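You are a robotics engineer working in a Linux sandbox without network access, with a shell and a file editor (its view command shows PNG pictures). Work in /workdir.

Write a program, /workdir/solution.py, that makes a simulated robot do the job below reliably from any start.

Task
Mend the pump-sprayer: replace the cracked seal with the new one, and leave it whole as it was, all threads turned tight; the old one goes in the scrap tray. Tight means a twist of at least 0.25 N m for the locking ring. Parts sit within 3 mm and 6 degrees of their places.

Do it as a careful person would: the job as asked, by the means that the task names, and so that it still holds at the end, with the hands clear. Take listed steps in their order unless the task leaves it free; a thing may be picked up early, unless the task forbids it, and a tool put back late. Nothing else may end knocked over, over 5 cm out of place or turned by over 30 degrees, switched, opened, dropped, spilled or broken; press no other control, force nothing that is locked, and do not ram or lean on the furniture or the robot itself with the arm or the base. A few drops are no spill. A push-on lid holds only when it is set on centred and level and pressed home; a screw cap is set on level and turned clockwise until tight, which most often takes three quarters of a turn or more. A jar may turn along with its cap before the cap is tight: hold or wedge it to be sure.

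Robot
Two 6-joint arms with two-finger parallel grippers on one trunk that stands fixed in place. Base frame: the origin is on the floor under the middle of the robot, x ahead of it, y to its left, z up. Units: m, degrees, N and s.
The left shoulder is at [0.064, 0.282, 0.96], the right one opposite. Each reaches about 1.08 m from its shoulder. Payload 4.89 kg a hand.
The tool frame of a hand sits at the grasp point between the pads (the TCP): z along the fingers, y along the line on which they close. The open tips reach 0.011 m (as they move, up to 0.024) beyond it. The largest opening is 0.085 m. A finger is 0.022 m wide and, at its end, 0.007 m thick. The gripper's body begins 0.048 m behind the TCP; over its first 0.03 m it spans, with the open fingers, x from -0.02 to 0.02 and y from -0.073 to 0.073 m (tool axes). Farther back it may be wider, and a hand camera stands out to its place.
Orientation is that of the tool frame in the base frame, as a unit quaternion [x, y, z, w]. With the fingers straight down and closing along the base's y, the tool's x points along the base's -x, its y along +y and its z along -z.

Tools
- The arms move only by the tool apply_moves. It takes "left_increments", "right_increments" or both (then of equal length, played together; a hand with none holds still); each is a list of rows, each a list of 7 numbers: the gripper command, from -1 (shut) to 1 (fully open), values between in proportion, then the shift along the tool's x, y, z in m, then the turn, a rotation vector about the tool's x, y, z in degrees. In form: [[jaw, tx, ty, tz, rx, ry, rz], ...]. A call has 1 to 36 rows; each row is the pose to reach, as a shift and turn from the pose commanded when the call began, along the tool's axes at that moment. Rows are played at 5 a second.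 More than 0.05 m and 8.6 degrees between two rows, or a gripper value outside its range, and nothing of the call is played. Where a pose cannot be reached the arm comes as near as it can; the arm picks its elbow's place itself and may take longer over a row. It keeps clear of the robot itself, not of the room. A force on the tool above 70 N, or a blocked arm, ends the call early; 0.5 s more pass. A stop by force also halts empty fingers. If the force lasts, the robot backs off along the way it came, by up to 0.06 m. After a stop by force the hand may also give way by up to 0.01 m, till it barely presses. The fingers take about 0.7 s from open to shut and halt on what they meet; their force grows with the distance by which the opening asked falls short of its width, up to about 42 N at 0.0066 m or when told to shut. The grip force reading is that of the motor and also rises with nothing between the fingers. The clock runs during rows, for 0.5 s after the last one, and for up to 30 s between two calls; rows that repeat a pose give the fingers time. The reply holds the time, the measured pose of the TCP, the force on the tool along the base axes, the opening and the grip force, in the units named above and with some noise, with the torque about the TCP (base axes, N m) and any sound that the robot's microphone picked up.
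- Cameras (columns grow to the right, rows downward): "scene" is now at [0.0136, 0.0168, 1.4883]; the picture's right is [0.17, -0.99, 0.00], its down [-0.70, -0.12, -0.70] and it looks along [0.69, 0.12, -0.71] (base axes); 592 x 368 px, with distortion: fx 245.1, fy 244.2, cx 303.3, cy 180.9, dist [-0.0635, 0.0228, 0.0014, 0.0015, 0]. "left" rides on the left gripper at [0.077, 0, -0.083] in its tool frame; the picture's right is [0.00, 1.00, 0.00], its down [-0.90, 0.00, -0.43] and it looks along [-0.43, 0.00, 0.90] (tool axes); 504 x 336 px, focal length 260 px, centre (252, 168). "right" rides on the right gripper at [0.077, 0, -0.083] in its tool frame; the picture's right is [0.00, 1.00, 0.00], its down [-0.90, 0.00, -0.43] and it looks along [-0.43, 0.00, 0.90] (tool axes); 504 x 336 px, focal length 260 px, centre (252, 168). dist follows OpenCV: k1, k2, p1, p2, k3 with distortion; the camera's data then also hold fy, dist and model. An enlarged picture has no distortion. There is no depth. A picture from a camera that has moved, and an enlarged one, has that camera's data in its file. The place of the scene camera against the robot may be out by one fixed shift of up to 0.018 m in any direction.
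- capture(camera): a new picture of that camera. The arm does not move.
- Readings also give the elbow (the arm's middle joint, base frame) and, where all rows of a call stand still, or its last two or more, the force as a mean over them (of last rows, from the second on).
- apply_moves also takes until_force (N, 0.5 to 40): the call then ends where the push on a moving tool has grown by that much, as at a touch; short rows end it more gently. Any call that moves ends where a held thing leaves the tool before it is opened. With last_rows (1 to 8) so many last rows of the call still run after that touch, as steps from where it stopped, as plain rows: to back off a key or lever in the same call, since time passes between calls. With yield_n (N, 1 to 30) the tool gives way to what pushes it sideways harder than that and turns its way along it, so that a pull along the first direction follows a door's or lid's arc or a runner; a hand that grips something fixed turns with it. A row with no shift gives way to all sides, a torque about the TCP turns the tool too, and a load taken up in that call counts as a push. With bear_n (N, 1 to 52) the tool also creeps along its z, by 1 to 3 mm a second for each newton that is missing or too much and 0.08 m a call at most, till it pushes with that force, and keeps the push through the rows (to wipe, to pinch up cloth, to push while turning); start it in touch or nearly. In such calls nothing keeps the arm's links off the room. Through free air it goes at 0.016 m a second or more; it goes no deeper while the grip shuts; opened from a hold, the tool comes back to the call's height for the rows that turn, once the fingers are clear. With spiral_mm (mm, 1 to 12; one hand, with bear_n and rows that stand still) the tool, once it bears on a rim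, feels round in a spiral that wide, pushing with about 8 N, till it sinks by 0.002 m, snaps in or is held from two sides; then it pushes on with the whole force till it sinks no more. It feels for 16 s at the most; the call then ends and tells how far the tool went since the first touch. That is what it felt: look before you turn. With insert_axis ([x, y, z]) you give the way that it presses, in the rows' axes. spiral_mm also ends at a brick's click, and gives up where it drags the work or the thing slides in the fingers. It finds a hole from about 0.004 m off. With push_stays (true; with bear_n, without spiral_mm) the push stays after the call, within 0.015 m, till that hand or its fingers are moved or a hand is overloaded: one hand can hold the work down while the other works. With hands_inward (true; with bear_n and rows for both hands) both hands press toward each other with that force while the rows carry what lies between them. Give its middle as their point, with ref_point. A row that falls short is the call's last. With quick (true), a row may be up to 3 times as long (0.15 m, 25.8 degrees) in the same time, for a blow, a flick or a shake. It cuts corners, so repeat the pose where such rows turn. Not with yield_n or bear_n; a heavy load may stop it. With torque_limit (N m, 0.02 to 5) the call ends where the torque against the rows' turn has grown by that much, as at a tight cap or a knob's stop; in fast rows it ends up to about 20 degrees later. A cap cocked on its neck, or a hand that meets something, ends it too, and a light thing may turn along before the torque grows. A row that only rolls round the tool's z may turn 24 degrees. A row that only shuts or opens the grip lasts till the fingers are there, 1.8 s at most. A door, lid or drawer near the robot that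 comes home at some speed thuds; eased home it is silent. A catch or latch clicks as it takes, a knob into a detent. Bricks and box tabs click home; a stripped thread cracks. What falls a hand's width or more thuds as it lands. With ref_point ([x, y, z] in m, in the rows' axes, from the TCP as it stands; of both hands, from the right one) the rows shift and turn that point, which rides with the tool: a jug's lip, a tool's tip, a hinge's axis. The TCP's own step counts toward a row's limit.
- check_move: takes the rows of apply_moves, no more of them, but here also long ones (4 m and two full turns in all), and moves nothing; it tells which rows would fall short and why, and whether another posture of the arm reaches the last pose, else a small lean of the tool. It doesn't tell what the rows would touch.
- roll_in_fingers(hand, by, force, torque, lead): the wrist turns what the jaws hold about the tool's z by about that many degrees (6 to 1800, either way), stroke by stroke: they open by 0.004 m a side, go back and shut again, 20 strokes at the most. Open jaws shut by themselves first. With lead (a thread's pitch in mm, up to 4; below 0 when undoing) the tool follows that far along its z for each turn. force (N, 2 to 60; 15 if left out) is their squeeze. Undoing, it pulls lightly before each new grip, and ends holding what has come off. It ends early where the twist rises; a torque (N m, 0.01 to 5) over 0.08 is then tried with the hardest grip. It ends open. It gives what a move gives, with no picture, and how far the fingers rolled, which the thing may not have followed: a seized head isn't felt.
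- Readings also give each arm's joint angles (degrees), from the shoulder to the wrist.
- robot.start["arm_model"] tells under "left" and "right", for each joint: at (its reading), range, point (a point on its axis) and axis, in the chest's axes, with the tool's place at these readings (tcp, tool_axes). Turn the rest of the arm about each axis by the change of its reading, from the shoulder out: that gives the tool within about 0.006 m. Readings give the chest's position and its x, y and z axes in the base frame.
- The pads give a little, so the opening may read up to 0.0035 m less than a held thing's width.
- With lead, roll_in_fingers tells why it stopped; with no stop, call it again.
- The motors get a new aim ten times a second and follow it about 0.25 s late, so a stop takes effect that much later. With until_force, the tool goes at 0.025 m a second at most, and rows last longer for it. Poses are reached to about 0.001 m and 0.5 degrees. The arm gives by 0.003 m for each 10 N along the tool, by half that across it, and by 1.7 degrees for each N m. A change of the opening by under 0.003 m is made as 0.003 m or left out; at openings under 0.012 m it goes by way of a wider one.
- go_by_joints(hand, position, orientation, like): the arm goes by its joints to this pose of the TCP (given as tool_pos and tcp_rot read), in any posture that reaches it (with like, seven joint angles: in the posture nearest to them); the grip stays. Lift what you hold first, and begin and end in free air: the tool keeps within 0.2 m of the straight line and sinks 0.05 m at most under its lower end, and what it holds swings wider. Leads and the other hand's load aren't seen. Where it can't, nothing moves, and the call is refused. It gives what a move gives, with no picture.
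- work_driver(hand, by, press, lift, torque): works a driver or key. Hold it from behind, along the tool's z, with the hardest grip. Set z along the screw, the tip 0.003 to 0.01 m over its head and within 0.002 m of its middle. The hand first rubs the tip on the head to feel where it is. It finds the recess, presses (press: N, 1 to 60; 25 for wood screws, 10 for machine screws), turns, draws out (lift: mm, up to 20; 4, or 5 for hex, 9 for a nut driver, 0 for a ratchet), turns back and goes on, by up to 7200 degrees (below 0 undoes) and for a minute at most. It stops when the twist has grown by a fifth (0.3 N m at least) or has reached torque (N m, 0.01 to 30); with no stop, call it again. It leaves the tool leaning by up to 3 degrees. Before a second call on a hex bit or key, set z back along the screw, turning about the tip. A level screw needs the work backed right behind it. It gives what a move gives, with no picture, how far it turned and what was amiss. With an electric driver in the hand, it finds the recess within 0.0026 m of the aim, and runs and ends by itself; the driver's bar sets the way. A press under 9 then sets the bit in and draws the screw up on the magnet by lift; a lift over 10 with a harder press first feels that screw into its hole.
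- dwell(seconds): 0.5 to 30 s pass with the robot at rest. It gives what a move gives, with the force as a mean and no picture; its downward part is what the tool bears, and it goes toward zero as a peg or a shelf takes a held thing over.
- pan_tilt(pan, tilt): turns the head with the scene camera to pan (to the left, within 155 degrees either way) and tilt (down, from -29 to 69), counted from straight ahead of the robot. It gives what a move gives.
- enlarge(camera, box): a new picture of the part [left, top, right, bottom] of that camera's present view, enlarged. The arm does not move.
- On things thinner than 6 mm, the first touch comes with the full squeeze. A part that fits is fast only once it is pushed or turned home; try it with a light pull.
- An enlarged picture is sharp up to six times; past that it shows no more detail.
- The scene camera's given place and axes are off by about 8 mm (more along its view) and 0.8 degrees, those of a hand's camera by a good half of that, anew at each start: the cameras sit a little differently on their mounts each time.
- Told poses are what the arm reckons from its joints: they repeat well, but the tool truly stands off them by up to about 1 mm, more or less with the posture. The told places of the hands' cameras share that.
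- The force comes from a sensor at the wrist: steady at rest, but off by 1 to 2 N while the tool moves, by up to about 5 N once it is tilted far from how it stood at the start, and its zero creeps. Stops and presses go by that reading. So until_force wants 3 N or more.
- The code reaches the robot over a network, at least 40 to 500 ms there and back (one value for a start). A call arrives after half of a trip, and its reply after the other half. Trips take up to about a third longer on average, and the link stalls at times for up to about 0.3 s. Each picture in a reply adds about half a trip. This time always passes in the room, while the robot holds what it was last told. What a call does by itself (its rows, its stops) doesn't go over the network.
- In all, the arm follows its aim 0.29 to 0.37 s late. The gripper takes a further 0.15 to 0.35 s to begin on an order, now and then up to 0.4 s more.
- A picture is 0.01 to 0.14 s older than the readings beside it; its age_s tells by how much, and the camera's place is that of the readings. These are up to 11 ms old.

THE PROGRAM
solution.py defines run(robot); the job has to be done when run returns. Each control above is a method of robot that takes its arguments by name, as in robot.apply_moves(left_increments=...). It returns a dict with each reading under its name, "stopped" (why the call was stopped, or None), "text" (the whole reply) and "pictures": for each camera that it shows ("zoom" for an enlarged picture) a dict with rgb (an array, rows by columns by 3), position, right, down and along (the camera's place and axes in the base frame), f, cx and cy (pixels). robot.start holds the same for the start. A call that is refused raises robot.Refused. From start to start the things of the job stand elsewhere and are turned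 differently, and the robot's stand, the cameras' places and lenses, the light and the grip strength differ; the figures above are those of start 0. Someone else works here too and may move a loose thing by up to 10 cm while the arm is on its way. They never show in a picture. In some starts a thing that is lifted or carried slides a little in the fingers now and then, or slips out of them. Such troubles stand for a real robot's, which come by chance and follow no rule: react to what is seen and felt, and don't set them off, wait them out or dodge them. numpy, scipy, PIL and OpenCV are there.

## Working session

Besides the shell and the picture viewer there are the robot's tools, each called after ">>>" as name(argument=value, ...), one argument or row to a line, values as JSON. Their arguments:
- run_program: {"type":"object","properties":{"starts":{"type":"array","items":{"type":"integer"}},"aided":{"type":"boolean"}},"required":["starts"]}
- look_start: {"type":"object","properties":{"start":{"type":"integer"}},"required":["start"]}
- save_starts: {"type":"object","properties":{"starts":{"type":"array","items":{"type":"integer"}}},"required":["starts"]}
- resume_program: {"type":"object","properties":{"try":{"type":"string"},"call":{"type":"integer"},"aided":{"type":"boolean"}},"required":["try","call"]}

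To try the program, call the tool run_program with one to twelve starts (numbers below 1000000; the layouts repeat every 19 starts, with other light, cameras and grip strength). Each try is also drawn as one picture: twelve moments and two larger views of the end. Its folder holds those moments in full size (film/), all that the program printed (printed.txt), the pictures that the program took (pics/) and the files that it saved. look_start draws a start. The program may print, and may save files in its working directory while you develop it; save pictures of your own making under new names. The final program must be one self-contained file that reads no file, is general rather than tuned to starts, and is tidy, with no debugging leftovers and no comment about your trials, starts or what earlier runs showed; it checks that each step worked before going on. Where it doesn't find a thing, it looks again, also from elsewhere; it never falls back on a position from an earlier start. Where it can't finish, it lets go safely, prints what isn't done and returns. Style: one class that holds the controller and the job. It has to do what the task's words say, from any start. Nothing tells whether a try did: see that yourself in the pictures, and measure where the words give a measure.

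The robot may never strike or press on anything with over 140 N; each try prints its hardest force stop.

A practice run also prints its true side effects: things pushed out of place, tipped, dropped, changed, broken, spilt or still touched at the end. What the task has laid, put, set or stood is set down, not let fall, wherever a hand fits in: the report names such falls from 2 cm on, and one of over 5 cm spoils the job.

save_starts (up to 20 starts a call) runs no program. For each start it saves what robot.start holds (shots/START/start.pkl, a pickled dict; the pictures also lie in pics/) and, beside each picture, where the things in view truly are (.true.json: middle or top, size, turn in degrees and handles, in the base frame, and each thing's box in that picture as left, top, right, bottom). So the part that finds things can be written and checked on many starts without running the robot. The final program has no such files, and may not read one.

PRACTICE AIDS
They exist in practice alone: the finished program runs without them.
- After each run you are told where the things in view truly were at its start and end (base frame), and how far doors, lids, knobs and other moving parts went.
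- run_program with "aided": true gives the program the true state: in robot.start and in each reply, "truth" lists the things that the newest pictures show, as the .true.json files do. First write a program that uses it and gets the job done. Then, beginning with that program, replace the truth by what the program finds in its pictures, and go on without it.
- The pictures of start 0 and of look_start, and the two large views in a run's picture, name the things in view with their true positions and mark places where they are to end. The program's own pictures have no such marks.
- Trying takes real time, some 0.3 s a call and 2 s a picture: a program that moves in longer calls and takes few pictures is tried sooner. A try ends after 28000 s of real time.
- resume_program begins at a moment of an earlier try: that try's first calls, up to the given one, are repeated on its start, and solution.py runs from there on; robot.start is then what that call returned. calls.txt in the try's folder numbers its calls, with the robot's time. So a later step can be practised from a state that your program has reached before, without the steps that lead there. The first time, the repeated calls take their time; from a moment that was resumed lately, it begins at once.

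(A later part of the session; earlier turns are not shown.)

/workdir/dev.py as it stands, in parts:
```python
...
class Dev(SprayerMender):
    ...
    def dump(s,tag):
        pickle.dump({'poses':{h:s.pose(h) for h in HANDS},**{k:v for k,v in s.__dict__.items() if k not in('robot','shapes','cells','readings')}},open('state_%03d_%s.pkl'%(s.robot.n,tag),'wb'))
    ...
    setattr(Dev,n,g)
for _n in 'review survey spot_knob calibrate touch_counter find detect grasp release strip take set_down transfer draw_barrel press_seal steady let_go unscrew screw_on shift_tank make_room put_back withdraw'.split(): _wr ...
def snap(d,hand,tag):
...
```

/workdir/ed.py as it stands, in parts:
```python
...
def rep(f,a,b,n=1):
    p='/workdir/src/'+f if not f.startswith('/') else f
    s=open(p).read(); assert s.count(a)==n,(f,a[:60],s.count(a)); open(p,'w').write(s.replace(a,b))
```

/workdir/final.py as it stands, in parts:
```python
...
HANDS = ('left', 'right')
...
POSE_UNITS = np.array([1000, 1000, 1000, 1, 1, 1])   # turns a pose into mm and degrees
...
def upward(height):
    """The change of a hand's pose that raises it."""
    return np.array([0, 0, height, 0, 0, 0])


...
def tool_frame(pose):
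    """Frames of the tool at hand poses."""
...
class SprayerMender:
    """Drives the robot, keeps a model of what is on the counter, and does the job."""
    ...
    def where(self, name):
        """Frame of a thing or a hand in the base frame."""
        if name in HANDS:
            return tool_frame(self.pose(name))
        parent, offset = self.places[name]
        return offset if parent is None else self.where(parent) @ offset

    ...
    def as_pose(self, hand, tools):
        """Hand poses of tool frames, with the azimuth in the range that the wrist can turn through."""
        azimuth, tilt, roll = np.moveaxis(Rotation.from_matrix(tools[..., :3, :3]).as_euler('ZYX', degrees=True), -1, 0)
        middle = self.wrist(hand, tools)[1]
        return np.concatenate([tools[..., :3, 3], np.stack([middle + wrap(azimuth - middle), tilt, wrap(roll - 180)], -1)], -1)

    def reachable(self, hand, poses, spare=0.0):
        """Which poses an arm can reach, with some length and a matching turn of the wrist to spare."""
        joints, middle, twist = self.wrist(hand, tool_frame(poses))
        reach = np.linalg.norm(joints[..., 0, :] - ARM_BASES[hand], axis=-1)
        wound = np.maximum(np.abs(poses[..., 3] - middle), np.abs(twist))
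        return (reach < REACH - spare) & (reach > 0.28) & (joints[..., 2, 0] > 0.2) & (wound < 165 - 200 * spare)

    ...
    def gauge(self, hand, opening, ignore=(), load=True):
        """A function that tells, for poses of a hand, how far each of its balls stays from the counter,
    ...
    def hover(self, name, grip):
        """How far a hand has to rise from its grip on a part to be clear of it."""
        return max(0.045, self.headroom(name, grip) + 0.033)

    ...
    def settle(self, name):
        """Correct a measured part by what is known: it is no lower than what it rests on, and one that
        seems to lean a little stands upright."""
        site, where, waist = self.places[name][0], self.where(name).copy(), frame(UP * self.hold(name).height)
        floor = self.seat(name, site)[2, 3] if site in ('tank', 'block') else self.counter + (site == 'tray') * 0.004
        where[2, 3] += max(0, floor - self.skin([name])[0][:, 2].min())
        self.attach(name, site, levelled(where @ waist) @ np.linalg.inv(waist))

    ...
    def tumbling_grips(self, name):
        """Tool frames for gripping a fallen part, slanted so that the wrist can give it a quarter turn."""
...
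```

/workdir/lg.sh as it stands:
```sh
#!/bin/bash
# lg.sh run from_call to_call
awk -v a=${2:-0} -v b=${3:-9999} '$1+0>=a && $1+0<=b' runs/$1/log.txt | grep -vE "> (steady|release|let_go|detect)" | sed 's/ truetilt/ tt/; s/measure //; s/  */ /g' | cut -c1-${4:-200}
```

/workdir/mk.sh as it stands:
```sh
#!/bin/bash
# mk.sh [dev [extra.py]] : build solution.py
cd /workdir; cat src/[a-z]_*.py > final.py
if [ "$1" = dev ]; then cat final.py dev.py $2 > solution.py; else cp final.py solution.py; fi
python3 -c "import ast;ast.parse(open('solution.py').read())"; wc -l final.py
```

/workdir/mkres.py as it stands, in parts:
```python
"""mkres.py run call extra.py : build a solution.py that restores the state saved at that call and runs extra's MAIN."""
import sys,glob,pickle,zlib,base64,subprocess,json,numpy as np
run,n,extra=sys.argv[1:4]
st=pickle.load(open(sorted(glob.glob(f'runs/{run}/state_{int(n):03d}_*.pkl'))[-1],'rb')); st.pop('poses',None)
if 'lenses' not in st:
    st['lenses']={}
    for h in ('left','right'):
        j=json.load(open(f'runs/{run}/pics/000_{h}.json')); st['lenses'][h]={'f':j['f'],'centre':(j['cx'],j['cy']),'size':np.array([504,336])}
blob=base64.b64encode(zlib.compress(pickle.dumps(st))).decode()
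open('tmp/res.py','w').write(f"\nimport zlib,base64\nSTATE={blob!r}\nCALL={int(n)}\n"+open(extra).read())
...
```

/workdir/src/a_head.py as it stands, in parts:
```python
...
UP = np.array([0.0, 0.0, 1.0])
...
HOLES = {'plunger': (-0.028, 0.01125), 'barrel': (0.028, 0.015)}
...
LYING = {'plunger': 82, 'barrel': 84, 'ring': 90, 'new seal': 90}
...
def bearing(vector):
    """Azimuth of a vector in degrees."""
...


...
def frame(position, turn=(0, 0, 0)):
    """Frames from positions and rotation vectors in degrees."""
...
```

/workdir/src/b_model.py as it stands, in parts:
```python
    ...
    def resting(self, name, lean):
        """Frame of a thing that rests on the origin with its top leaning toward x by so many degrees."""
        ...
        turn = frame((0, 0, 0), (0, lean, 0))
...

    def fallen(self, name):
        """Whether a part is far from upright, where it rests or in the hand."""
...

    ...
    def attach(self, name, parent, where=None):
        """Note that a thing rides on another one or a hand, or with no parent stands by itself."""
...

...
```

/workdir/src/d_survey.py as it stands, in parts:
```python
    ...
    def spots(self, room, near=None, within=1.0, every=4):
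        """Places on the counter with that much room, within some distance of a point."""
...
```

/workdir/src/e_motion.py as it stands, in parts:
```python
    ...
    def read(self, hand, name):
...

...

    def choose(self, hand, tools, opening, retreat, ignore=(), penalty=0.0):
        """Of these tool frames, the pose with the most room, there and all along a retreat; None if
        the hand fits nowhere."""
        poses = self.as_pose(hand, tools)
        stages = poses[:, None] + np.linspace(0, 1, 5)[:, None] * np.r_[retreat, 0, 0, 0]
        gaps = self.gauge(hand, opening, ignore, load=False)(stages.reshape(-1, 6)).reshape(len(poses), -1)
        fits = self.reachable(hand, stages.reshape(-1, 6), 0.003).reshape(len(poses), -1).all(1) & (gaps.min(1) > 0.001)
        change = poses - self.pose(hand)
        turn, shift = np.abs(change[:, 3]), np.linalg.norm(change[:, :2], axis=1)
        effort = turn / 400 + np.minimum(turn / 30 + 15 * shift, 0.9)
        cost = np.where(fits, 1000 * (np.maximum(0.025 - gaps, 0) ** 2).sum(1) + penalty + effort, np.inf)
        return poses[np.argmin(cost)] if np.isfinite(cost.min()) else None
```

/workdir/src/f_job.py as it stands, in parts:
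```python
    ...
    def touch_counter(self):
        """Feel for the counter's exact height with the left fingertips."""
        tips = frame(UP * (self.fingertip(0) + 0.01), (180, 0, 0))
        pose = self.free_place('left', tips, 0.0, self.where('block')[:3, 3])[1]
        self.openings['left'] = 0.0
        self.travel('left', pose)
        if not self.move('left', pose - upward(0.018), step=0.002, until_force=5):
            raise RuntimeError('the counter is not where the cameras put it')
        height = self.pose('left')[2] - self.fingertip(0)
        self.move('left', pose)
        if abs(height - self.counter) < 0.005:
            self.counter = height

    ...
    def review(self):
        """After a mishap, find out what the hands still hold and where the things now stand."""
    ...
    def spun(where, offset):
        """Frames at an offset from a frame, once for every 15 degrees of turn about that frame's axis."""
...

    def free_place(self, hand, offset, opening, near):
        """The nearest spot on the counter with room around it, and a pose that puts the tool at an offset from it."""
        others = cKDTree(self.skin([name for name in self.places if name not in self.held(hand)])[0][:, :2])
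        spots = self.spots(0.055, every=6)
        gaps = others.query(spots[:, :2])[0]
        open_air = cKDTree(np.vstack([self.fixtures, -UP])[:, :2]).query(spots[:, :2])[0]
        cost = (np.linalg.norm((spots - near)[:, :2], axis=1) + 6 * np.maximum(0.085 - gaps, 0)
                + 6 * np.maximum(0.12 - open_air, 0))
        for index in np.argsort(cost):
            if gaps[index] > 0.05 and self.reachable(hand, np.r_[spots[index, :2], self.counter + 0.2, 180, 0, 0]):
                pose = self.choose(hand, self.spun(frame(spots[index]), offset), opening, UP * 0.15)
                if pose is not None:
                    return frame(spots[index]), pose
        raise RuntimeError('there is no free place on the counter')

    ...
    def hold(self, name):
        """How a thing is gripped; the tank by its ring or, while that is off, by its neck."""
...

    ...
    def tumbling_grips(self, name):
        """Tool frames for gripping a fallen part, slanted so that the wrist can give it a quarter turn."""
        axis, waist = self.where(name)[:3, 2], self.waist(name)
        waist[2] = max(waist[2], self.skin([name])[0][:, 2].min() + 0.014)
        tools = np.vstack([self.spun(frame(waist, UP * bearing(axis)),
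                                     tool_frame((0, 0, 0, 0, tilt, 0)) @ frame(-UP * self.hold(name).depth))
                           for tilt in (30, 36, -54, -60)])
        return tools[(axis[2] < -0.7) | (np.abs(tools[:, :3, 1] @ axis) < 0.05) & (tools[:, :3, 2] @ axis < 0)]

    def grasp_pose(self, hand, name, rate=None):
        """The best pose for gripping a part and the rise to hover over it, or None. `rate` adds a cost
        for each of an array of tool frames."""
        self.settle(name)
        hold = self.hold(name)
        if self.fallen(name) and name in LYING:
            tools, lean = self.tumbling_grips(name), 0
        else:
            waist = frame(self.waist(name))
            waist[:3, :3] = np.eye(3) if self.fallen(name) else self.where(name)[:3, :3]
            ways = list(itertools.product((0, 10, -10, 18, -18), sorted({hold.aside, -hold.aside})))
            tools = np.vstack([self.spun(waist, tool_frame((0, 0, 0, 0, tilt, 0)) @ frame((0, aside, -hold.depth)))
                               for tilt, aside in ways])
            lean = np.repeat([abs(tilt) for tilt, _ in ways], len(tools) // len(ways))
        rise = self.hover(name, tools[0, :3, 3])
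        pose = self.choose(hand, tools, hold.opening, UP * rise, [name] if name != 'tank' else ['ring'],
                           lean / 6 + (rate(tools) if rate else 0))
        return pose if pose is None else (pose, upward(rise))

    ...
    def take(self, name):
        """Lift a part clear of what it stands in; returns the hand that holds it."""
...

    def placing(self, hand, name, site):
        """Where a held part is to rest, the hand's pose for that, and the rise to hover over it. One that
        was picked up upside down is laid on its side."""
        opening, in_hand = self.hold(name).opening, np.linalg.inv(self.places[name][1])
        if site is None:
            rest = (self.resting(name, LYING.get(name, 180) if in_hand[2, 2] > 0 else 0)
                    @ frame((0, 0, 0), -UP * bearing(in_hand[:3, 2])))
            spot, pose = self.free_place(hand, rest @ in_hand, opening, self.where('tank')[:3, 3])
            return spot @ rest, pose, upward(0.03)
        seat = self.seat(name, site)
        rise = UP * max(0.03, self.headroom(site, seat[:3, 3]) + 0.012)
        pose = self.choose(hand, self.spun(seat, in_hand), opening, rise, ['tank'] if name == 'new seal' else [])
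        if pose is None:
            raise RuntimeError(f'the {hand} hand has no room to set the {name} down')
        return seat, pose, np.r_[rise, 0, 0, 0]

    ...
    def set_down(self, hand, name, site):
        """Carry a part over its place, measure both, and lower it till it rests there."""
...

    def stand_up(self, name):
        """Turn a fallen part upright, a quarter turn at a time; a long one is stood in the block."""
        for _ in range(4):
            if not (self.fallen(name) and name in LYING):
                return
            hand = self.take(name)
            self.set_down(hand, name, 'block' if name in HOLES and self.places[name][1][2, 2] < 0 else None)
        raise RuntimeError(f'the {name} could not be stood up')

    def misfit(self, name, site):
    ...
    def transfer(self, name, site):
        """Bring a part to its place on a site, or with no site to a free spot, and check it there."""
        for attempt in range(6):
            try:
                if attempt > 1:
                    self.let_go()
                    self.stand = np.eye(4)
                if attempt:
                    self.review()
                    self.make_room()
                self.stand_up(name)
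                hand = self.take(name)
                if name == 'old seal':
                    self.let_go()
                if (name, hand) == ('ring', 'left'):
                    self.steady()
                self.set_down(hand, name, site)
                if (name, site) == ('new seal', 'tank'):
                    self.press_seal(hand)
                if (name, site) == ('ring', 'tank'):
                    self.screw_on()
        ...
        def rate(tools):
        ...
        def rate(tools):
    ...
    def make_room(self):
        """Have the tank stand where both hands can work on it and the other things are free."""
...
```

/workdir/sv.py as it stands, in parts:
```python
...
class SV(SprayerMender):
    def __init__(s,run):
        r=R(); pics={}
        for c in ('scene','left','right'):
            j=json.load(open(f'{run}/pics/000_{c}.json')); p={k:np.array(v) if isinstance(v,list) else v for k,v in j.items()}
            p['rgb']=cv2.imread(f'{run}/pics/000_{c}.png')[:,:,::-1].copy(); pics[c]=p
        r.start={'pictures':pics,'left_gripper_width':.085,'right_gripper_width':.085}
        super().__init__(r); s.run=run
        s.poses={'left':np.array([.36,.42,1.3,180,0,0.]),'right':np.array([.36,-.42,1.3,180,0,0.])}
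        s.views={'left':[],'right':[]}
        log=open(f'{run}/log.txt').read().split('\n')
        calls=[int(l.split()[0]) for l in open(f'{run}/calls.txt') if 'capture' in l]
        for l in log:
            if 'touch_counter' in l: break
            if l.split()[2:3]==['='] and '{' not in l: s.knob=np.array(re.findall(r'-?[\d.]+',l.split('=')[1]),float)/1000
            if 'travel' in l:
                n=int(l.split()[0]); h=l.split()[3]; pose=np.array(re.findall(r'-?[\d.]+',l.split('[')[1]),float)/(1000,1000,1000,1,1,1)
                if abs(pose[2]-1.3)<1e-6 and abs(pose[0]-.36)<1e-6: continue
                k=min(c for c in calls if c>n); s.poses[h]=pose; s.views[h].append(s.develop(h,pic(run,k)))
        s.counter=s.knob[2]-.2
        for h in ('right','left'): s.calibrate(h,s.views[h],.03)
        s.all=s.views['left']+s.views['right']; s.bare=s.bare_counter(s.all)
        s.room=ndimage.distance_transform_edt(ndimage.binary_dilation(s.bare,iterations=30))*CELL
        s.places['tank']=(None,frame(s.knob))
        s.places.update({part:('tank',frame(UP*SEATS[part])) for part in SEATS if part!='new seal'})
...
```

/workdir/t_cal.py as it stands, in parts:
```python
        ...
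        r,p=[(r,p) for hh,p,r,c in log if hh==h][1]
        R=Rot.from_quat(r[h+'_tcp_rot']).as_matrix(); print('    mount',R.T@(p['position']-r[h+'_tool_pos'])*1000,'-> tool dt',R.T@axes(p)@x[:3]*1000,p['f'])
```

```bash
cd /workdir && cut -c1-170 runs/061_start417/log.txt | tail -60; sed -n 178,192p runs/061_start417/calls.txt | cut -c1-200
```

```text
 385 1052.8    measure tank on None: ok e0.59 c0.82 at [638.1 -10.  908.7] lean 0.0 moved [-0.9 -0.2  0. ]  p0.72  
 386 1052.8    measure new seal on left: ok e0.79 c0.76 at [ 664.4  -10.5 1081.9] lean 2.8 moved [ 0.6 -0.1 -1.2]  rel [ 1.8  0.2 22.4] w 31.3 N 7.4
 388 1057.6    guarded left stop short [-0.2 -0.3 16.8] z 1084.7 F [-0.1 -1.6  2.2]
 389 1075.1       !! apply_moves ['the left tool went since the first touch: [-0.0004, 0.0046, -0.0011]']
 390 1076.9    RAISE set_down RuntimeError('the new seal does not go into its place')
 390 1076.9   > let_go
 391 1079.2    grip right 0.06 -> 0.0609 N 0.1 F [ 1.5  0.8 -2. ]
 392 1081.2    travel right [ 360. -420. 1300.  180.    0.    0.]
 393 1087.5   > review
 393 1087.5    travel left [ 557.5   50.  1269.3  143.4    0.     0. ]
 395 1090.5    travel left [ 557.5   50.  1269.3   68.4    0.     0. ]
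 397 1094.2    travel left [ 493.3   97.7 1269.3  113.4  -22.     0. ]
 399 1097.3    travel left [ 397.   169.4 1229.3  143.4   20.     0. ]
 401 1101.2    travel left [ 557.5   50.  1269.3  218.4    0.     0. ]
 403 1105.7    travel left [ 493.3   97.7 1269.3  253.4  -15.     0. ]
 405 1108.6    travel left [ 360.  420. 1300.  180.    0.    0.]
 406 1113.1    measure tank on None: ok e0.66 c0.81 at [637.   -9.7 909.8] lean 0.0 moved [-1.1  0.3  1.1]  p0.58  
 406 1113.1    measure tank on None: ok e0.67 c0.81 at [637.   -9.8 910. ] lean 0.0 moved [ 0.  -0.1  0.2]  p0.58  
 406 1113.1    measure ring on tank: FAIL e0.01 c-1.00 at [ 637.    -9.8 1045.3] lean 0.0 moved [0. 0. 0.]  rel [  0.   -0.  135.3] 
 406 1113.1    > detect ring
 406 1113.1     measure ring on None: ok e0.86 c0.86 at [505.9  19.5 909.7] lean 0.0 moved [0.8 0.9 0.4]   
 406 1113.1    measure block on None: ok e0.87 c0.93 at [462.3 222.1 909.3] lean 0.0 moved [-0.2  0.1  0. ]   
 406 1113.1    measure tray on None: ok e0.83 c0.77 at [357.3  93.9 910.8] lean 0.0 moved [0.  0.1 0.2]   
 406 1113.1   > make_room
 406 1113.1   > set_down left new seal tank
 406 1113.1    travel left [ 667.9   -9.3 1104.9  179.9  -10.5    1.8]
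 408 1127.1    guarded left free short [-0.  -0.1 -0.8] z 1104.1 F [ 0.5 -1.1  0.8]
 409 1127.1    measure tank on None: ok e0.68 c0.85 at [637.  -10.2 908.7] lean 0.0 moved [ 0.  -0.4 -1.3]  p0.75  
 410 1127.1    measure new seal on left: ok e0.77 c0.77 at [ 662.2   -9.5 1077. ] lean 8.7 moved [ 0.2  0.2 -5.5]  rel [ 0.7  0.6 27.7] w 31.3 N 7.3
 410 1127.1    travel left [ 646.8  -10.  1109.3  179.7  -19.1    1.7]
 412 1130.2    measure tank on None: ok e0.59 c0.84 at [636.6 -10.1 909.1] lean 0.0 moved [-0.4  0.1  0.4]  p0.74  
 413 1130.2    measure new seal on left: ok e0.79 c0.73 at [ 636.8  -10.1 1083.8] lean 0.2 moved [-0.1 -0.2 -0.2]  rel [ 0.7  0.4 27.9] w 31.3 N 7.1
 415 1135.2    guarded left stop short [-0.5 -0.1 15.1] z 1087.5 F [ 0.4 -1.7  0.4]
 416 1152.6       !! apply_moves ['the left tool went since the first touch: [-0.0036, -0.0038, 0.0011]']
 417 1154.5    travel left [ 646.5   -9.8 1109.4  180.2  -19.2    1.4]
 419 1156.0    measure tank on None: ok e0.60 c0.86 at [637.1  -9.7 909.1] lean 0.0 moved [ 0.5  0.4 -0.1]  p0.75  
 420 1156.0    measure new seal on left: ok e0.80 c0.73 at [ 638.    -9.6 1083.9] lean 4.5 moved [1.2 0.2 0.2]  rel [-0.3  0.5 27.4] w 31.3 N 7.0
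 420 1156.0    travel left [ 647.3   -6.9 1108.5  195.1  -23.4    1.4]
 422 1159.4    measure tank on None: ok e0.55 c0.83 at [636.9  -9.7 909.2] lean 0.0 moved [-0.2  0.1  0.1]  p0.74  
 423 1159.4    measure new seal on left: ok e0.76 c0.69 at [ 637.3  -10.1 1084.1] lean 0.9 moved [ 0.1 -0.1  0.4]  rel [-0.2  0.4 27. ] w 31.3 N 7.9
 425 1164.9    guarded left stop short [ 0.5 -0.2 14.1] z 1085.4 F [-0.4 -1.   1.7]
 426 1182.3       !! apply_moves ['the left tool went since the first touch: [0.0004, 0.003, -0.0001]']
 427 1184.2    travel left [ 670.7   -0.1 1108.3  195.2  -22.6    1.5]
 429 1185.6    measure tank on None: ok e0.65 c0.84 at [636.9  -7.3 908.9] lean 0.0 moved [ 0.   2.4 -0.2]  p0.74  
 430 1185.6    measure new seal on left: ok e0.81 c0.74 at [ 661.8   -2.7 1083.7] lean 1.4 moved [0.3 0.3 0.6]  rel [-0.3  0.5 26.2] w 31.3 N 7.3
 432 1190.5    guarded left stop short [-0.1  0.  15.2] z 1085.6 F [-0.4 -1.8  2.3]
 433 1208.0       !! apply_moves ['the left tool went since the first touch: [-0.0008, -0.002, 0.0]']
 434 1209.9    RAISE set_down RuntimeError('the new seal does not go into its place')
 434 1209.9   RAISE transfer RuntimeError('the new seal does not go into its place')
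 434 1209.9  > withdraw
 434 1209.9   > set_down left new seal None
 434 1209.9    travel left [ 560.  -139.2  963.4   60.4  -24.3    1.5]
 436 1219.5    guarded left free short [0.  0.3 0.3] z 963.7 F [ 0.5 -1.2 -1.2]
 437 1219.5    measure new seal on left: ok e0.78 c0.83 at [ 564.9 -128.4  939. ] lean 0.4 moved [-0.1  1.3 -0.6]  rel [ 0.4 -0.2 27.3] w 31.3 N 7.7
 439 1224.9    guarded left stop short [-0.1 -0.2  8.6] z 935.5 F [ 0.4 -0.8  0.6]
 439 1224.9    > release left new seal None
 440 1227.1     grip left 0.062 -> 0.0619 N 0.1 F [ 0.6 -0.8 -0.8]
 441 1229.0   travel left [ 360.  420. 1300.  180.    0.    0.]
 442 1235.8   > let_go
 442 1235.8  END cpu 127 mem 334
178 496.1 s enlarge
179 497.9 s apply_moves
180 501.1 s apply_moves
181 501.4 s enlarge
182 503.1 s apply_moves
183 505.3 s apply_moves
184 508.2 s apply_moves
185 508.4 s enlarge
186 511.4 s apply_moves
187 514.5 s apply_moves
188 514.8 s capture
189 518.4 s apply_moves
190 518.6 s capture
191 521.5 s apply_moves
192 521.7 s capture
```

```bash
cd /workdir && ./lg.sh 061_start417 165 215 170; ls runs/061_start417/*.pkl; ls runs/066_start417 | head -20
```

```text
 167 452.7 tray on None: ok e0.65 c0.77 at [359.5 94.9 909.3] lean 0.0 moved [ 1.2 -2.4 -0.3] 
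 167 452.7 old seal on tray: ok e0.72 c0.78 at [360. 94.5 909.7] lean 0.4 moved [0.1 0.2 0.1] rel [ 0.6 -0.2 0.3] 
 167 452.7 > transfer new seal tank
 167 452.7 > take new seal
 167 452.7 > grasp left new seal
 167 452.7 travel left [ 530. -142.7 981.7 219.7 0. 0. ]
 169 466.1 guarded left free short [-0. -0.3 0.5] z 982.2 F [ 0.6 -0.6 0.1]
 170 466.1 new seal on None: FAIL e0.00 c-1.00 at [ 530. -142.7 910.7] lean 0.0 moved [0. 0. 0.] 
 170 466.1 > find new seal
 170 466.1 travel left [ 457.5 -55.8 1269.3 129.9 0. 0. ]
 172 471.7 travel left [ 457.5 -55.8 1269.3 54.9 0. 0. ]
 174 475.5 tank on None: ok e0.83 c0.94 at [640.4 -8.6 909.6] lean 0.0 moved [-0.8 1.1 0.4] p0.71 
 174 475.5 new seal on tank: FAIL e0.00 c-1.00 at [ 640.4 -8.6 1053.3] lean 0.0 moved [0. 0. 0.] rel [ 0. -0. 143.7] 
 174 475.5 new seal on None: ok e0.92 c0.98 at [ 577.2 -177.6 909.3] lean 0.0 moved [0.9 0.3 0. ] 
 174 475.5 travel left [ 360. 420. 1300. 180. 0. 0.]
 175 482.3 travel left [ 577.2 -177.6 980.3 175.9 0. 0. ]
 177 495.9 guarded left free short [ 0.5 1.6 -0.4] z 979.9 F [ 0.7 -0.4 0.2]
 178 495.9 new seal on None: ok e1.00 c1.00 at [ 576.6 -177.8 908.4] lean 0.9 moved [-0.6 -0.1 -0.9] 
 180 501.1 guarded left free short [ 0.1 0.4 -0.2] z 935.1 F [ 0.6 -0.5 0.7]
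 181 501.1 new seal on None: ok e1.00 c1.00 at [ 577.1 -177.9 908. ] lean 0.3 moved [ 0.5 -0.1 -0.4] 
 183 505.3 grip left 0.03 -> 0.0316 N 5.6 F [ 0.3 -0.4 2.4]
 183 505.3 lift [0.0, 0.0, 30.0]
 184 508.2 guarded left free short [-0.1 0.3 -0.4] z 965.5 F [ 0.2 -0.5 -0.3]
 185 508.2 new seal on left: ok e0.96 c1.00 at [ 575.5 -177.5 940. ] lean 1.6 moved [-1.5 0. 1.1] rel [ 1.4 0.5 25.5] w 31.6 N 7.0
 185 508.2 > set_down left new seal tank
 185 508.2 travel left [ 665.9 -10.9 1108.8 176.1 1.6 -0.1]
 186 511.4 !! apply_moves ['heard: thud', 'stopped in row 10 (left hand): the held thing left the tool; the commanded pose is now the measured one']
 186 511.4 RAISE set_down RuntimeError('the left hand was stopped: stopped in row 10 (left hand): the held thing left the tool; the commanded pose is now the measured one
 186 511.4 > review
 186 511.4 travel left [ 558.7 51.7 1269.3 143.6 0. 0. ]
 188 514.5 travel left [ 558.7 51.7 1269.3 68.6 0. 0. ]
 190 518.4 travel left [ 494.4 99.2 1269.3 113.6 -22. 0. ]
 192 521.5 travel left [ 397.8 170.5 1229.3 143.6 20. 0. ]
 194 525.2 travel left [ 558.7 51.7 1269.3 218.6 0. 0. ]
 196 529.7 travel left [ 494.4 99.2 1269.3 253.6 -15. 0. ]
 198 532.5 travel left [ 360. 420. 1300. 180. 0. 0.]
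 199 536.8 tank on None: ok e0.81 c0.93 at [640.7 -8.7 910. ] lean 0.0 moved [ 0.4 -0.1 0.4] p0.67 
 199 536.8 tank on None: ok e0.82 c0.93 at [640.8 -8.7 910. ] lean 0.0 moved [ 0. -0. 0.] p0.67 
 199 536.8 ring on tank: FAIL e0.01 c-1.00 at [ 640.8 -8.7 1045.3] lean 0.0 moved [0. 0. 0.] rel [ 0. -0. 135.3] 
 199 536.8 ring on None: ok e0.94 c0.93 at [505.5 19.9 910.3] lean 0.0 moved [0.8 1.5 1. ] 
 199 536.8 block on None: ok e0.90 c0.98 at [462.4 221.9 909.3] lean 0.0 moved [-0.4 0.4 -0.1] 
 199 536.8 tray on None: ok e0.83 c0.76 at [357.3 93.8 911. ] lean 0.0 moved [-2.2 -1.1 1.6] 
 199 536.8 tank on None: ok e0.82 c0.93 at [640.8 -8.7 910. ] lean 0.0 moved [-0. -0. -0.] p0.67 
 199 536.8 new seal on tank: FAIL e0.00 c-1.00 at [ 640.8 -8.7 1053.3] lean 0.0 moved [0. 0. 0.] rel [ 0. -0. 143.3] 
 199 536.8 new seal on None: ok e0.84 c0.90 at [ 630.7 -151.3 906.7] lean 0.0 moved [ 1.1 -1.4 -2.6] 
 199 536.8 > make_room
 199 536.8 > take new seal
 199 536.8 > grasp left new seal
 199 536.8 travel left [ 630.7 -151.3 980.3 221.8 0. -0. ]
 201 556.6 guarded left free short [-0.4 0.6 0.1] z 980.4 F [ 1. -0.4 0.6]
 202 556.6 new seal on None: ok e0.74 c0.84 at [ 632.6 -151.7 905.4] lean 0.8 moved [ 1.8 -0.5 -1.4] 
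 204 561.7 guarded left free short [ 0.4 -0.9 0.7] z 936.0 F [ 1.1 -0.7 2. ]
 205 561.7 new seal on None: ok e0.69 c0.76 at [ 632.7 -151.5 906. ] lean 0.7 moved [0.1 0.2 0.6] 
 207 566.4 grip left 0.03 -> 0.0323 N 7.6 F [-0.3 -2. 5.6]
 207 566.4 lift [0.0, 0.0, 30.0]
 208 569.3 guarded left free short [ 0.2 1. -2.2] z 964.8 F [0.7 0.3 0.4]
 209 569.3 new seal on left: ok e0.76 c0.79 at [ 633.7 -149.9 932.2] lean 1.2 moved [ 1.1 1. -4.9] rel [-2.1 0.1 32.6] w 32.3 N 7.4
 209 569.3 > set_down left new seal tank
 209 569.3 travel left [ 658.9 6.8 1115.9 220.6 -1.7 0.1]
 211 573.8 tank on None: ok e0.71 c0.88 at [641.3 -9. 908.7] lean 0.0 moved [ 0.6 -0.2 -1.3] p0.74 
 212 573.8 new seal on left: ok e0.78 c0.79 at [ 656.7 5.4 1087.8] lean 3.9 moved [-2.6 -2.5 3.8] rel [ 1.6 -0.1 28.8] w 32.3 N 7.1
 214 579.4 guarded left stop short [-0.4 0.1 11.9] z 1086.7 F [ 0. -0.2 0.7]
 215 581.7 grip left 0.062 -> 0.0619 N 0.0 F [ 0.2 -0.1 0.1]
runs/061_start417/state_033_make_room.pkl
runs/061_start417/state_047_make_room.pkl
runs/061_start417/state_047_transfer.pkl
runs/061_start417/state_071_transfer.pkl
runs/061_start417/state_115_transfer.pkl
runs/061_start417/state_141_transfer.pkl
runs/061_start417/state_167_transfer.pkl
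runs/061_start417/state_199_make_room.pkl
runs/061_start417/state_236_make_room.pkl
runs/061_start417/state_282_make_room.pkl
runs/061_start417/state_339_make_room.pkl
runs/061_start417/state_406_make_room.pkl
calls.txt
film
film.png
log.txt
pics
printed.txt
solution.py
```

```bash
cd /workdir && sed -i "s/^for _n in 'review survey/for _n in 'stand_up review survey/" dev.py && cat > tmp/x1.py <<'E'
def MAIN(d):
    d.steadying=False
    d.openings['left']=0.03
    d.widths['left']=0.0316
    d.attach('new seal',None,frame((0.60,-0.12,0.95)))
    d.review()
    d.make_room()
    d.transfer('new seal','tank')
    d.dump('after')
E
python3 mkres.py 061_start417 167 tmp/x1.py | cut -c1-200
```

```text
CompletedProcess(args=['./mk.sh', 'dev', 'tmp/res.py'], returncode=0, stdout='1627 final.py\n', stderr='')
```

>>> resume_program(
  try="061_start417",
  call=186,
  aided=true,
)

```text
start 417: the program ran to its end; ended at 803 s after 99 calls; force stops 0; side effects: none; picture: runs/069_start417/film.png
truly, at the start (base frame, m): pump sprayer tank middle [0.669, -0.018, 0.985], turned -79.0 degrees; new seal middle [0.53, -0.143, 0.917], turned 132.0 degrees; pump barrel middle [0.668, -0.014, 1.036], turned -79.0 degrees; pump plunger middle [0.668, -0.014, 1.069], turned -79.0 degrees; locking ring middle [0.668, -0.014, 1.061], turned -79.0 degrees; scrap top [0.358, 0.098, 0.914], turned -20.0 degrees; parts block middle [0.462, 0.221, 0.935], turned -45.0 degrees; scrap tray middle [0.358, 0.098, 0.922], turned -20.0 degrees
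truly, at the end (base frame, m): pump sprayer tank middle [0.641, -0.013, 0.985], turned -78.0 degrees; new seal middle [0.55, -0.116, 0.932], turned -30.0 degrees; pump barrel middle [0.482, 0.243, 0.967], turned -129.0 degrees; pump plunger middle [0.443, 0.202, 0.964], turned -76.0 degrees; locking ring middle [0.505, 0.019, 0.925], turned 30.0 degrees; cracked seal middle [0.358, 0.093, 0.921], turned -92.0 degrees; scrap top [0.357, 0.1, 0.914], turned -20.0 degrees; parts block middle [0.462, 0.221, 0.935], turned -45.0 degrees
truly, parts that move: sink unit cupboard door turns from 0 (shut) to 94 (open) degrees: 0 at the start, 0 to 0 on the way, 0 at the end
Trying again: the left hand has no room to set the new seal down.
Trying again: the right hand cannot get at the new seal.
Trying again: the right hand cannot get at the new seal.
Trying again: the right hand cannot get at the new seal.
Trying again: the right hand cannot get at the new seal.
Trying again: the right hand cannot get at the new seal.
Traceback (most recent call last):
  File "solution.py", line 1709, in run
    try: MAIN(d)
         ~~~~^^^
  File "solution.py", line 1724, in MAIN
    d.transfer('new seal','tank')
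    ~~~~~~~~~~^^^^^^^^^^^^^^^^^^^
  File "solution.py", line 1691, in g
    r=f(s,*a,**k)
  File "solution.py", line 1358, in transfer
    raise RuntimeError(trouble)
RuntimeError: the right hand cannot get at the new seal
```

```bash
cd /workdir && ./lg.sh 069_start417 165 225 190
```

```text
 168 512.7 > review
 168 512.7 travel left [ 558.5 51.4 1269.3 143.5 0. 0. ]
 170 515.8 travel left [ 558.5 51.4 1269.3 68.5 0. 0. ]
 172 519.6 travel left [ 494.2 99. 1269.3 113.5 -22. 0. ]
 174 522.7 travel left [ 397.7 170.3 1229.3 143.5 20. 0. ]
 176 526.6 travel left [ 558.5 51.4 1269.3 218.5 0. 0. ]
 178 531.1 travel left [ 494.2 99. 1269.3 253.5 -15. 0. ]
 180 534.0 travel left [ 360. 420. 1300. 180. 0. 0.]
 181 538.5 tank on None: ok e0.78 c0.92 at [640.8 -8.6 909.6] lean 0.0 moved [-0.3 1. 0.4] err [ 0.7 1. -0.4] tt 0 yawerr 1.5 p0.65 
 181 538.5 tank on None: ok e0.78 c0.92 at [640.8 -8.6 909.6] lean 0.0 moved [-0. 0. 0.] err [ 0.7 1. -0.4] tt 0 yawerr 1.5 p0.65 
 181 538.5 ring on tank: FAIL e0.01 c-1.00 at [ 640.8 -8.6 1045.3] lean 0.0 moved [0. 0. 0.] err [135.8 -27.6 135.3] tt 0 rel [ 0. -0. 135.7] 
 181 538.5 ring on None: ok e0.92 c0.94 at [505.3 19. 910. ] lean 1.8 moved [0.5 0.5 0.7] err [0.5 0.4 0. ] tt 0 
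 181 538.5 block on None: ok e0.90 c0.98 at [462.4 222.1 909.5] lean 0.0 moved [-0.3 0.5 0.1] err [ 0.4 1.1 -0.5] tt 0 
 181 538.5 tray on None: ok e0.82 c0.76 at [357.4 93.9 911. ] lean 0.0 moved [-2.1 -1. 1.7] err [ 0.4 -6.1 1.5] tt 0 
 181 538.5 tank on None: ok e0.77 c0.92 at [640.8 -8.7 909.6] lean 0.0 moved [-0. -0. 0.] err [ 0.6 0.9 -0.4] tt 0 yawerr 1.5 p0.65 
 181 538.5 new seal on tank: FAIL e0.00 c-1.00 at [ 640.8 -8.7 1053.3] lean 0.0 moved [0. 0. 0.] err [ 9.8 144.3 143.3] tt 180 rel [ 0. -0. 143.7] 
 181 538.5 new seal on None: ok e0.82 c0.89 at [ 631. -151.5 906.7] lean 1.3 moved [ 1.3 -1.8 -2.6] err [-0.1 1.6 -3.3] tt 180 
 181 538.5 > make_room
 181 538.5 > transfer new seal tank
 181 538.5 > stand_up new seal
 181 538.5 > take new seal
 181 538.5 > grasp left new seal
 181 538.5 travel left [ 630.8 -151.3 980.7 226.4 0. -0. ]
 183 560.0 guarded left free short [ 0.6 -0.2 -0.2] z 980.5 F [ 0.7 -0.6 0.8]
 184 560.0 new seal on None: ok e0.98 c1.00 at [ 631.5 -152.5 921. ] lean 179.9 moved [ 0.7 -1.2 11.3] err [ 0.5 0.5 -3. ] tt 180 
 184 560.0 travel left [ 625.7 -158.7 983. 226.3 30. 0. ]
 186 563.0 new seal on None: ok e0.96 c1.00 at [ 632. -151.8 921.7] lean 179.8 moved [ 0.5 0.7 -1.7] err [ 1. 1.2 -2.3] tt 180 
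 188 568.1 guarded left free short [-0. 0.3 0.1] z 938.1 F [ 1. -0.3 -0.9]
 189 568.1 new seal on None: ok e0.94 c1.00 at [ 631.5 -152. 922.4] lean 179.5 moved [-0.4 -0.3 -1. ] err [ 0.5 0.9 -1.6] tt 180 
 191 572.9 grip left 0.03 -> 0.032 N 6.4 F [ 0.9 -0.6 -1.6]
 191 572.9 lift [0.0, 0.0, 30.0]
 192 575.7 guarded left free short [ 0.2 -0.7 0.3] z 967.4 F [ 0.8 -0.3 -2.1]
 193 575.7 new seal on left: ok e0.94 c1.00 at [ 631.2 -153.3 953.7] lean 178.9 moved [-0.5 -0.5 -0.1] err [ 0.1 -0.3 -0.3] tt 180 rel [-0. -0.1 15.8] w 32.0 N 6.8
 193 575.7 > set_down left new seal tank
 193 575.7 RAISE set_down RuntimeError('the left hand has no room to set the new seal down')
 193 575.7 > review
 193 575.7 travel left [ 558.9 51.8 1269.3 143.6 0. 0. ]
 195 582.1 travel left [ 558.9 51.8 1269.3 68.6 0. 0. ]
 197 585.8 travel left [ 494.5 99.3 1269.3 113.6 -22. 0. ]
 199 588.9 travel left [ 397.9 170.6 1229.3 143.6 20. 0. ]
 201 592.8 travel left [ 558.9 51.8 1269.3 218.6 0. 0. ]
 203 597.5 travel left [ 494.5 99.3 1269.3 253.6 -15. 0. ]
 205 600.3 travel left [ 360. 420. 1300. 180. 0. 0.]
 206 604.8 tank on None: ok e0.68 c0.78 at [640.8 -8.9 909.8] lean 0.0 moved [-0.1 -0.2 0.1] err [ 0.6 0.7 -0.2] tt 0 yawerr 1.5 p0.55 
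 206 604.8 tank on None: ok e0.67 c0.78 at [640.8 -8.9 909.8] lean 0.0 moved [ 0. 0. -0.] err [ 0.6 0.7 -0.2] tt 0 yawerr 1.5 p0.55 
 206 604.8 ring on tank: FAIL e0.01 c-1.00 at [ 640.8 -8.9 1045.3] lean 0.0 moved [0. 0. 0.] err [135.8 -27.9 135.3] tt 0 rel [ 0. -0. 135.5] 
 206 604.8 ring on None: ok e0.80 c0.80 at [505.2 19.2 909.9] lean 1.4 moved [0.4 0.7 0.6] err [ 0.5 0.5 -0.1] tt 0 
 206 604.8 block on None: ok e0.89 c0.93 at [462.3 222. 909.5] lean 0.0 moved [-0.1 -0.1 0.1] err [ 0.3 1. -0.5] tt 0 
 206 604.8 tray on None: ok e0.81 c0.78 at [357. 93.8 910.4] lean 0.0 moved [-0.4 -0.1 -0.6] err [-0. -6.2 0.9] tt 0 
 206 604.8 > make_room
 206 604.8 > stand_up new seal
 206 604.8 > take new seal
 206 604.8 > set_down left new seal None
 206 604.8 travel left [ 539.8 -132.9 969.7 61.3 -59.3 -1.2]
 208 627.9 guarded left free short [-0.1 0.8 1.2] z 970.9 F [ 0.5 -1.3 -2.8]
 209 627.9 new seal on left: ok e0.86 c0.99 at [ 546.6 -119.4 963.5] lean 89.7 moved [0.2 0.8 0.6] err [ 0.1 0.6 -0.5] tt 90 rel [ 1. -0.3 16.2] w 32.0 N 6.9
 211 632.8 guarded left stop short [ 0.4 -0.4 6. ] z 938.2 F [ 0.4 -0.6 -3.1]
 212 635.1 grip left 0.062 -> 0.0626 N 0.0 F [ 0.4 -0.6 -3.1]
 213 636.9 > take new seal
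 213 636.9 travel left [ 360. 420. 1300. 180. 0. 0.]
 214 644.0 > grasp right new seal
 214 644.0 RAISE grasp RuntimeError('the right hand cannot get at the new seal')
 214 644.0 RAISE take RuntimeError('the right hand cannot get at the new seal')
 214 644.0 RAISE stand_up RuntimeError('the right hand cannot get at the new seal')
 214 644.0 > review
 214 644.0 travel left [ 558.8 51.7 1269.3 143.6 0. 0. ]
 216 648.1 travel left [ 558.8 51.7 1269.3 68.6 0. 0. ]
 218 652.0 travel left [ 494.4 99.2 1269.3 113.6 -22. 0. ]
 220 655.1 travel left [ 397.9 170.5 1229.3 143.6 20. 0. ]
 222 659.0 travel left [ 558.8 51.7 1269.3 218.6 0. 0. ]
 224 663.7 travel left [ 494.4 99.2 1269.3 253.6 -15. 0. ]
```

```bash
cd /workdir && ls runs/069_start417/*.pkl; cat > tmp/off.py <<'E'
import sys,pickle,numpy as np,glob
sys.path.insert(0,'/workdir')
import importlib.util
spec=importlib.util.spec_from_file_location('final','/workdir/final.py'); F=importlib.util.module_from_spec(spec); spec.loader.exec_module(F)
globals().update({k:v for k,v in vars(F).items() if not k.startswith('__')})
np.set_printoptions(precision=1,suppress=True,linewidth=200)
class R:
    start=pickle.load(open('/workdir/shots/0/start.pkl','rb')); Refused=Exception
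def load(path):
    d=SprayerMender(R()); st=pickle.load(open(path,'rb')); poses=st.pop('poses'); d.__dict__.update(st); d.room=d.room.astype('f8')
    d.readings=dict(d.readings)
    for h,p in poses.items(): put(d,h,p)
    return d
def put(d,h,p,w=None):
    T=tool_frame(p); d.readings[h+'_tool_pos']=T[:3,3]; d.readings[h+'_tcp_rot']=Rotation.from_matrix(T[:3,:3]).as_quat()
    d.readings[h+'_gripper_width']=d.openings[h] if w is None else w
E
cat > tmp/t1.py <<'E'
from off import *
d=load(sorted(glob.glob('runs/069_start417/state_2*_make_room.pkl'))[1])
print({k:(v[0],d.where(k)[:3,3]*1000,d.where(k)[:3,2]) for k,v in d.places.items()})
name='new seal'
d.settle(name)
tools=d.tumbling_grips(name)
for hand in HANDS:
    poses=d.as_pose(hand,tools)
    rise=d.hover(name,tools[0,:3,3])
    for p in poses:
        st=p+np.linspace(0,1,5)[:,None]*upward(rise)
        g=d.gauge(hand,0.062,[name],load=False)(st)
        print(hand,p*POSE_UNITS,d.reachable(hand,st,0.003),g.min()*1000,np.unravel_index(g.argmin(),g.shape))
E
PYTHONPATH=tmp python3 tmp/t1.py
```

```text
runs/069_start417/state_181_make_room.pkl
runs/069_start417/state_181_transfer.pkl
runs/069_start417/state_206_make_room.pkl
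runs/069_start417/state_227_make_room.pkl
runs/069_start417/state_240_make_room.pkl
runs/069_start417/state_253_make_room.pkl
runs/069_start417/state_266_make_room.pklTraceback (most recent call last):
  File "/workdir/tmp/t1.py", line 1, in <module>
    from off import *
  File "/workdir/tmp/off.py", line 4, in <module>
    spec=importlib.util.spec_from_file_location('final','/workdir/final.py'); F=importlib.util.module_from_spec(spec); spec.loader.exec_module(F)
                                                                                                                       ~~~~~~~~~~~~~~~~~~~~~~~^^^
  File "/workdir/final.py", line 13, in <module>
    import cv2
ModuleNotFoundError: No module named 'cv2'
```

```bash
cd /workdir && echo $PYTHONPATH; PYTHONPATH=tmp:$PYTHONPATH python3 tmp/t1.py
```

```text
{'tank': (None, array([640.9,  -8.7, 909.9]), array([0., 0., 1.])), 'old seal': ('tray', array([357.6,  93.6, 911. ]), array([-0., -0.,  1.])), 'barrel': ('block', array([482.4, 243. , 915.6]), array([-0., -0.,  1.])), 'ring': (None, array([505.3,  19.1, 910. ]), array([0., 0., 1.])), 'plunger': ('block', array([443.1, 202.3, 915.3]), array([-0.,  0.,  1.])), 'block': (None, array([462.3, 222. , 909.6]), array([0., 0., 1.])), 'tray': (None, array([357.1,  93.9, 910.7]), array([-0.,  0.,  1.])), 'new seal': (None, array([ 546.3, -121.7,  932.7]), array([0.5, 0.8, 0. ]))}
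left [ 558.6 -102.8  947.5   56.9   30.     0. ] [ True  True  True  True  True] -26.250127131089123 (np.int64(2), np.int64(21))
left [ 559.4 -101.6  946.5   56.9   36.     0. ] [ True  True  True  True  True] -25.761170682566505 (np.int64(2), np.int64(21))
left [561.5 -98.4 942.8 236.9 -54.   -0. ] [ True  True  True  True  True] -42.45706820109003 (np.int64(0), np.int64(18))
left [562.  -97.6 941.3 236.9 -60.   -0. ] [ True  True  True  True  True] -44.670020231106214 (np.int64(1), np.int64(18))
right [ 558.6 -102.8  947.5   56.9   30.     0. ] [ True  True  True  True  True] -26.250127131089123 (np.int64(2), np.int64(21))
right [ 559.4 -101.6  946.5   56.9   36.     0. ] [ True  True  True  True  True] -25.761170682566505 (np.int64(2), np.int64(21))
right [561.5 -98.4 942.8 236.9 -54.   -0. ] [ True  True  True  True  True] -42.45706820109003 (np.int64(0), np.int64(18))
right [562.  -97.6 941.3 236.9 -60.   -0. ] [ True  True  True  True  True] -44.670020231106214 (np.int64(1), np.int64(18))
```

```bash
cd /workdir && cat ed.py && cat > tmp/p.py <<'E'
from ed import rep
rep('e_motion.py','''    def choose(self, hand, tools, opening, retreat, ignore=(), penalty=0.0):
        """Of these tool frames, the pose with the most room, there and all along a retreat; None if
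        the hand fits nowhere."""
        poses = self.as_pose(hand, tools)
''','''    def costs(self, hand, tools, opening, retreat, ignore=()):
        """For tool frames, how cramped and roundabout each is for a hand, there and all along a retreat."""
        poses = self.as_pose(hand, tools)
''')
rep('e_motion.py','''        cost = np.where(fits, 1000 * (np.maximum(0.025 - gaps, 0) ** 2).sum(1) + penalty + effort, np.inf)
        return poses[np.argmin(cost)] if np.isfinite(cost.min()) else None
''','''        return np.where(fits, 1000 * (np.maximum(0.025 - gaps, 0) ** 2).sum(1) + effort, np.inf)

    def choose(self, hand, tools, opening, retreat, ignore=(), penalty=0.0):
        """The pose of the best of these tool frames; None if the hand fits nowhere."""
        cost = self.costs(hand, tools, opening, retreat, ignore) + penalty
        return self.as_pose(hand, tools[np.argmin(cost)]) if np.isfinite(cost.min()) else None
''')
rep('f_job.py','''    def free_place(self, hand, offset, opening, near):
        """The nearest spot on the counter with room around it, and a pose that puts the tool at an offset from it."""
''','''    def free_place(self, hand, offsets, opening, near):
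        """The nearest spot on the counter with room for the tool at each of some offsets from it, and
        the hand's pose for the first of them."""
''')
rep('f_job.py','''                pose = self.choose(hand, self.spun(frame(spots[index]), offset), opening, UP * 0.15)
                if pose is not None:
                    return frame(spots[index]), pose
''','''                first, *later = (self.spun(frame(spots[index]), offset) for offset in offsets)
                pose = self.choose(hand, first, opening, UP * 0.15,
                                   penalty=sum(self.costs(hand, tools, opening, UP * 0.15) for tools in later))
                if pose is not None:
                    return frame(spots[index]), pose
''')
rep('e_motion.py' if False else 'f_job.py','''        """Tool frames for gripping a fallen part, slanted so that the wrist can give it a quarter turn."""''','''        """Tool frames for gripping a fallen part: slanted, so that the wrist can give it a quarter turn,
        or upright, to bring it to where there is room for that."""''')
rep('f_job.py','''for tilt in (30, 36, -54, -60)])
        return tools[(axis[2] < -0.7) | (np.abs(tools[:, :3, 1] @ axis) < 0.05) & (tools[:, :3, 2] @ axis < 0)]''','''for tilt in (0, 30, 36, -54, -60)])
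        return tools[(axis[2] < -0.7) | (np.abs(tools[:, :3, 1] @ axis) < 0.05) & (tools[:, :3, 2] @ axis < 0.2)]''')
rep('f_job.py','''            tools, lean = self.tumbling_grips(name), 0
''','''            tools = self.tumbling_grips(name)
            penalty = 8.0 * (tools[:, 2, 2] < -0.99)
''')
rep('f_job.py','''            lean = np.repeat([abs(tilt) for tilt, _ in ways], len(tools) // len(ways))''','''            penalty = np.repeat([abs(tilt) / 6 for tilt, _ in ways], len(tools) // len(ways))''')
rep('f_job.py','''lean / 6 + (rate(tools) if rate else 0))''','''penalty + (rate(tools) if rate else 0))''')
rep('f_job.py','''    def placing(self, hand, name, site):
        """Where a held part is to rest, the hand's pose for that, and the rise to hover over it. One that
        was picked up upside down is laid on its side."""
        opening, in_hand = self.hold(name).opening, np.linalg.inv(self.places[name][1])
        if site is None:
            rest = (self.resting(name, LYING.get(name, 180) if in_hand[2, 2] > 0 else 0)
                    @ frame((0, 0, 0), -UP * bearing(in_hand[:3, 2])))
            spot, pose = self.free_place(hand, rest @ in_hand, opening, self.where('tank')[:3, 3])
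            return spot @ rest, pose, upward(0.03)
''','''    def landing(self, name):
        """The least that a held part can be made to lean, in degrees, when it is set down."""
        cosine = self.places[name][1][2, 2]
        return 0 if cosine < -0.3 else LYING.get(name, 180) if cosine < 0.95 else 180

    def placing(self, hand, name, site):
        """Where a held part is to rest, the hand's pose for that, and the rise to hover over it."""
        opening, in_hand = self.hold(name).opening, np.linalg.inv(self.places[name][1])
        if site is None:
            rest = self.resting(name, self.landing(name)) @ frame((0, 0, 0), -UP * bearing(in_hand[:3, 2]))
            offsets = [rest @ in_hand]
            if self.landing(name) and name in LYING:
                offsets.append(tool_frame((*offsets[0][:2, 3], 0.04, 0, 30, 0)))
            spot, pose = self.free_place(hand, offsets, opening, self.where('tank')[:3, 3])
            return spot @ rest, pose, upward(0.03)
''')
rep('f_job.py','''    def stand_up(self, name):
        """Turn a fallen part upright, a quarter turn at a time; a long one is stood in the block."""
        for _ in range(4):
            if not (self.fallen(name) and name in LYING):
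                return
            hand = self.take(name)
            self.set_down(hand, name, 'block' if name in HOLES and self.places[name][1][2, 2] < 0 else None)
        raise RuntimeError(f'the {name} could not be stood up')
''','''    def take_upright(self, name):
        """Take a part, and return the hand that holds it. One that has fallen over is first stood up, a
        quarter turn at a time; a long one in the block."""
        for _ in range(5):
            hand = self.take(name)
            if not (self.fallen(name) and name in LYING):
                return hand
            self.set_down(hand, name, 'block' if name in HOLES and not self.landing(name) else None)
        raise RuntimeError(f'the {name} could not be stood up')
''')
rep('f_job.py','''                self.stand_up(name)
                hand = self.take(name)
''','''                hand = self.take_upright(name)
''')
rep('f_job.py','''self.free_place('left', tips, 0.0''','''self.free_place('left', [tips], 0.0''') if "self.free_place('left', tips" in open('src/f_job.py').read() else rep('e_motion.py' if "self.free_place('left', tips" in open('src/e_motion.py').read() else 'd_survey.py','''self.free_place('left', tips, 0.0''','''self.free_place('left', [tips], 0.0''')
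E
PYTHONPATH=.:$PYTHONPATH python3 tmp/p.py; grep -n "free_place(" src/*.py; sed -i "s/^for _n in 'stand_up /for _n in 'take_upright /" dev.py; python3 mkres.py 061_start417 167 tmp/x1.py | cut -c1-200
```

```text
import sys
def rep(f,a,b,n=1):
    p='/workdir/src/'+f if not f.startswith('/') else f
    s=open(p).read(); assert s.count(a)==n,(f,a[:60],s.count(a)); open(p,'w').write(s.replace(a,b))
src/f_job.py:84:        pose = self.free_place('left', [tips], 0.0, self.where('block')[:3, 3])[1]
src/f_job.py:165:    def free_place(self, hand, offsets, opening, near):
src/f_job.py:368:            spot, pose = self.free_place(hand, offsets, opening, self.where('tank')[:3, 3])
CompletedProcess(args=['./mk.sh', 'dev', 'tmp/res.py'], returncode=0, stdout='1641 final.py\n', stderr='')
```

>>> resume_program(
  try="061_start417",
  call=186,
  aided=true,
)

```text
start 417: the program ran to its end; ended at 732 s after 91 calls; force stops 0; side effects: none; picture: runs/070_start417/film.png
truly, at the start (base frame, m): pump sprayer tank middle [0.669, -0.018, 0.985], turned -79.0 degrees; new seal middle [0.53, -0.143, 0.917], turned 132.0 degrees; pump barrel middle [0.668, -0.014, 1.036], turned -79.0 degrees; pump plunger middle [0.668, -0.014, 1.069], turned -79.0 degrees; locking ring middle [0.668, -0.014, 1.061], turned -79.0 degrees; scrap top [0.358, 0.098, 0.914], turned -20.0 degrees; parts block middle [0.462, 0.221, 0.935], turned -45.0 degrees; scrap tray middle [0.358, 0.098, 0.922], turned -20.0 degrees
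truly, at the end (base frame, m): pump sprayer tank middle [0.641, -0.013, 0.985], turned -78.0 degrees; new seal middle [0.641, -0.009, 1.061], turned -139.0 degrees; pump barrel middle [0.482, 0.243, 0.967], turned -129.0 degrees; pump plunger middle [0.443, 0.202, 0.964], turned -76.0 degrees; locking ring middle [0.505, 0.019, 0.925], turned 30.0 degrees; cracked seal middle [0.358, 0.093, 0.921], turned -92.0 degrees; scrap top [0.357, 0.1, 0.914], turned -20.0 degrees; leaflet middle [0.717, 0.257, 1.043], turned -43.0 degrees; parts block middle [0.462, 0.221, 0.935], turned -45.0 degrees; scrap tray middle [0.357, 0.1, 0.922], turned -20.0 degrees
truly, parts that move: sink unit cupboard door turns from 0 (shut) to 94 (open) degrees: 0 at the start, 0 to 0 on the way, 0 at the end
```

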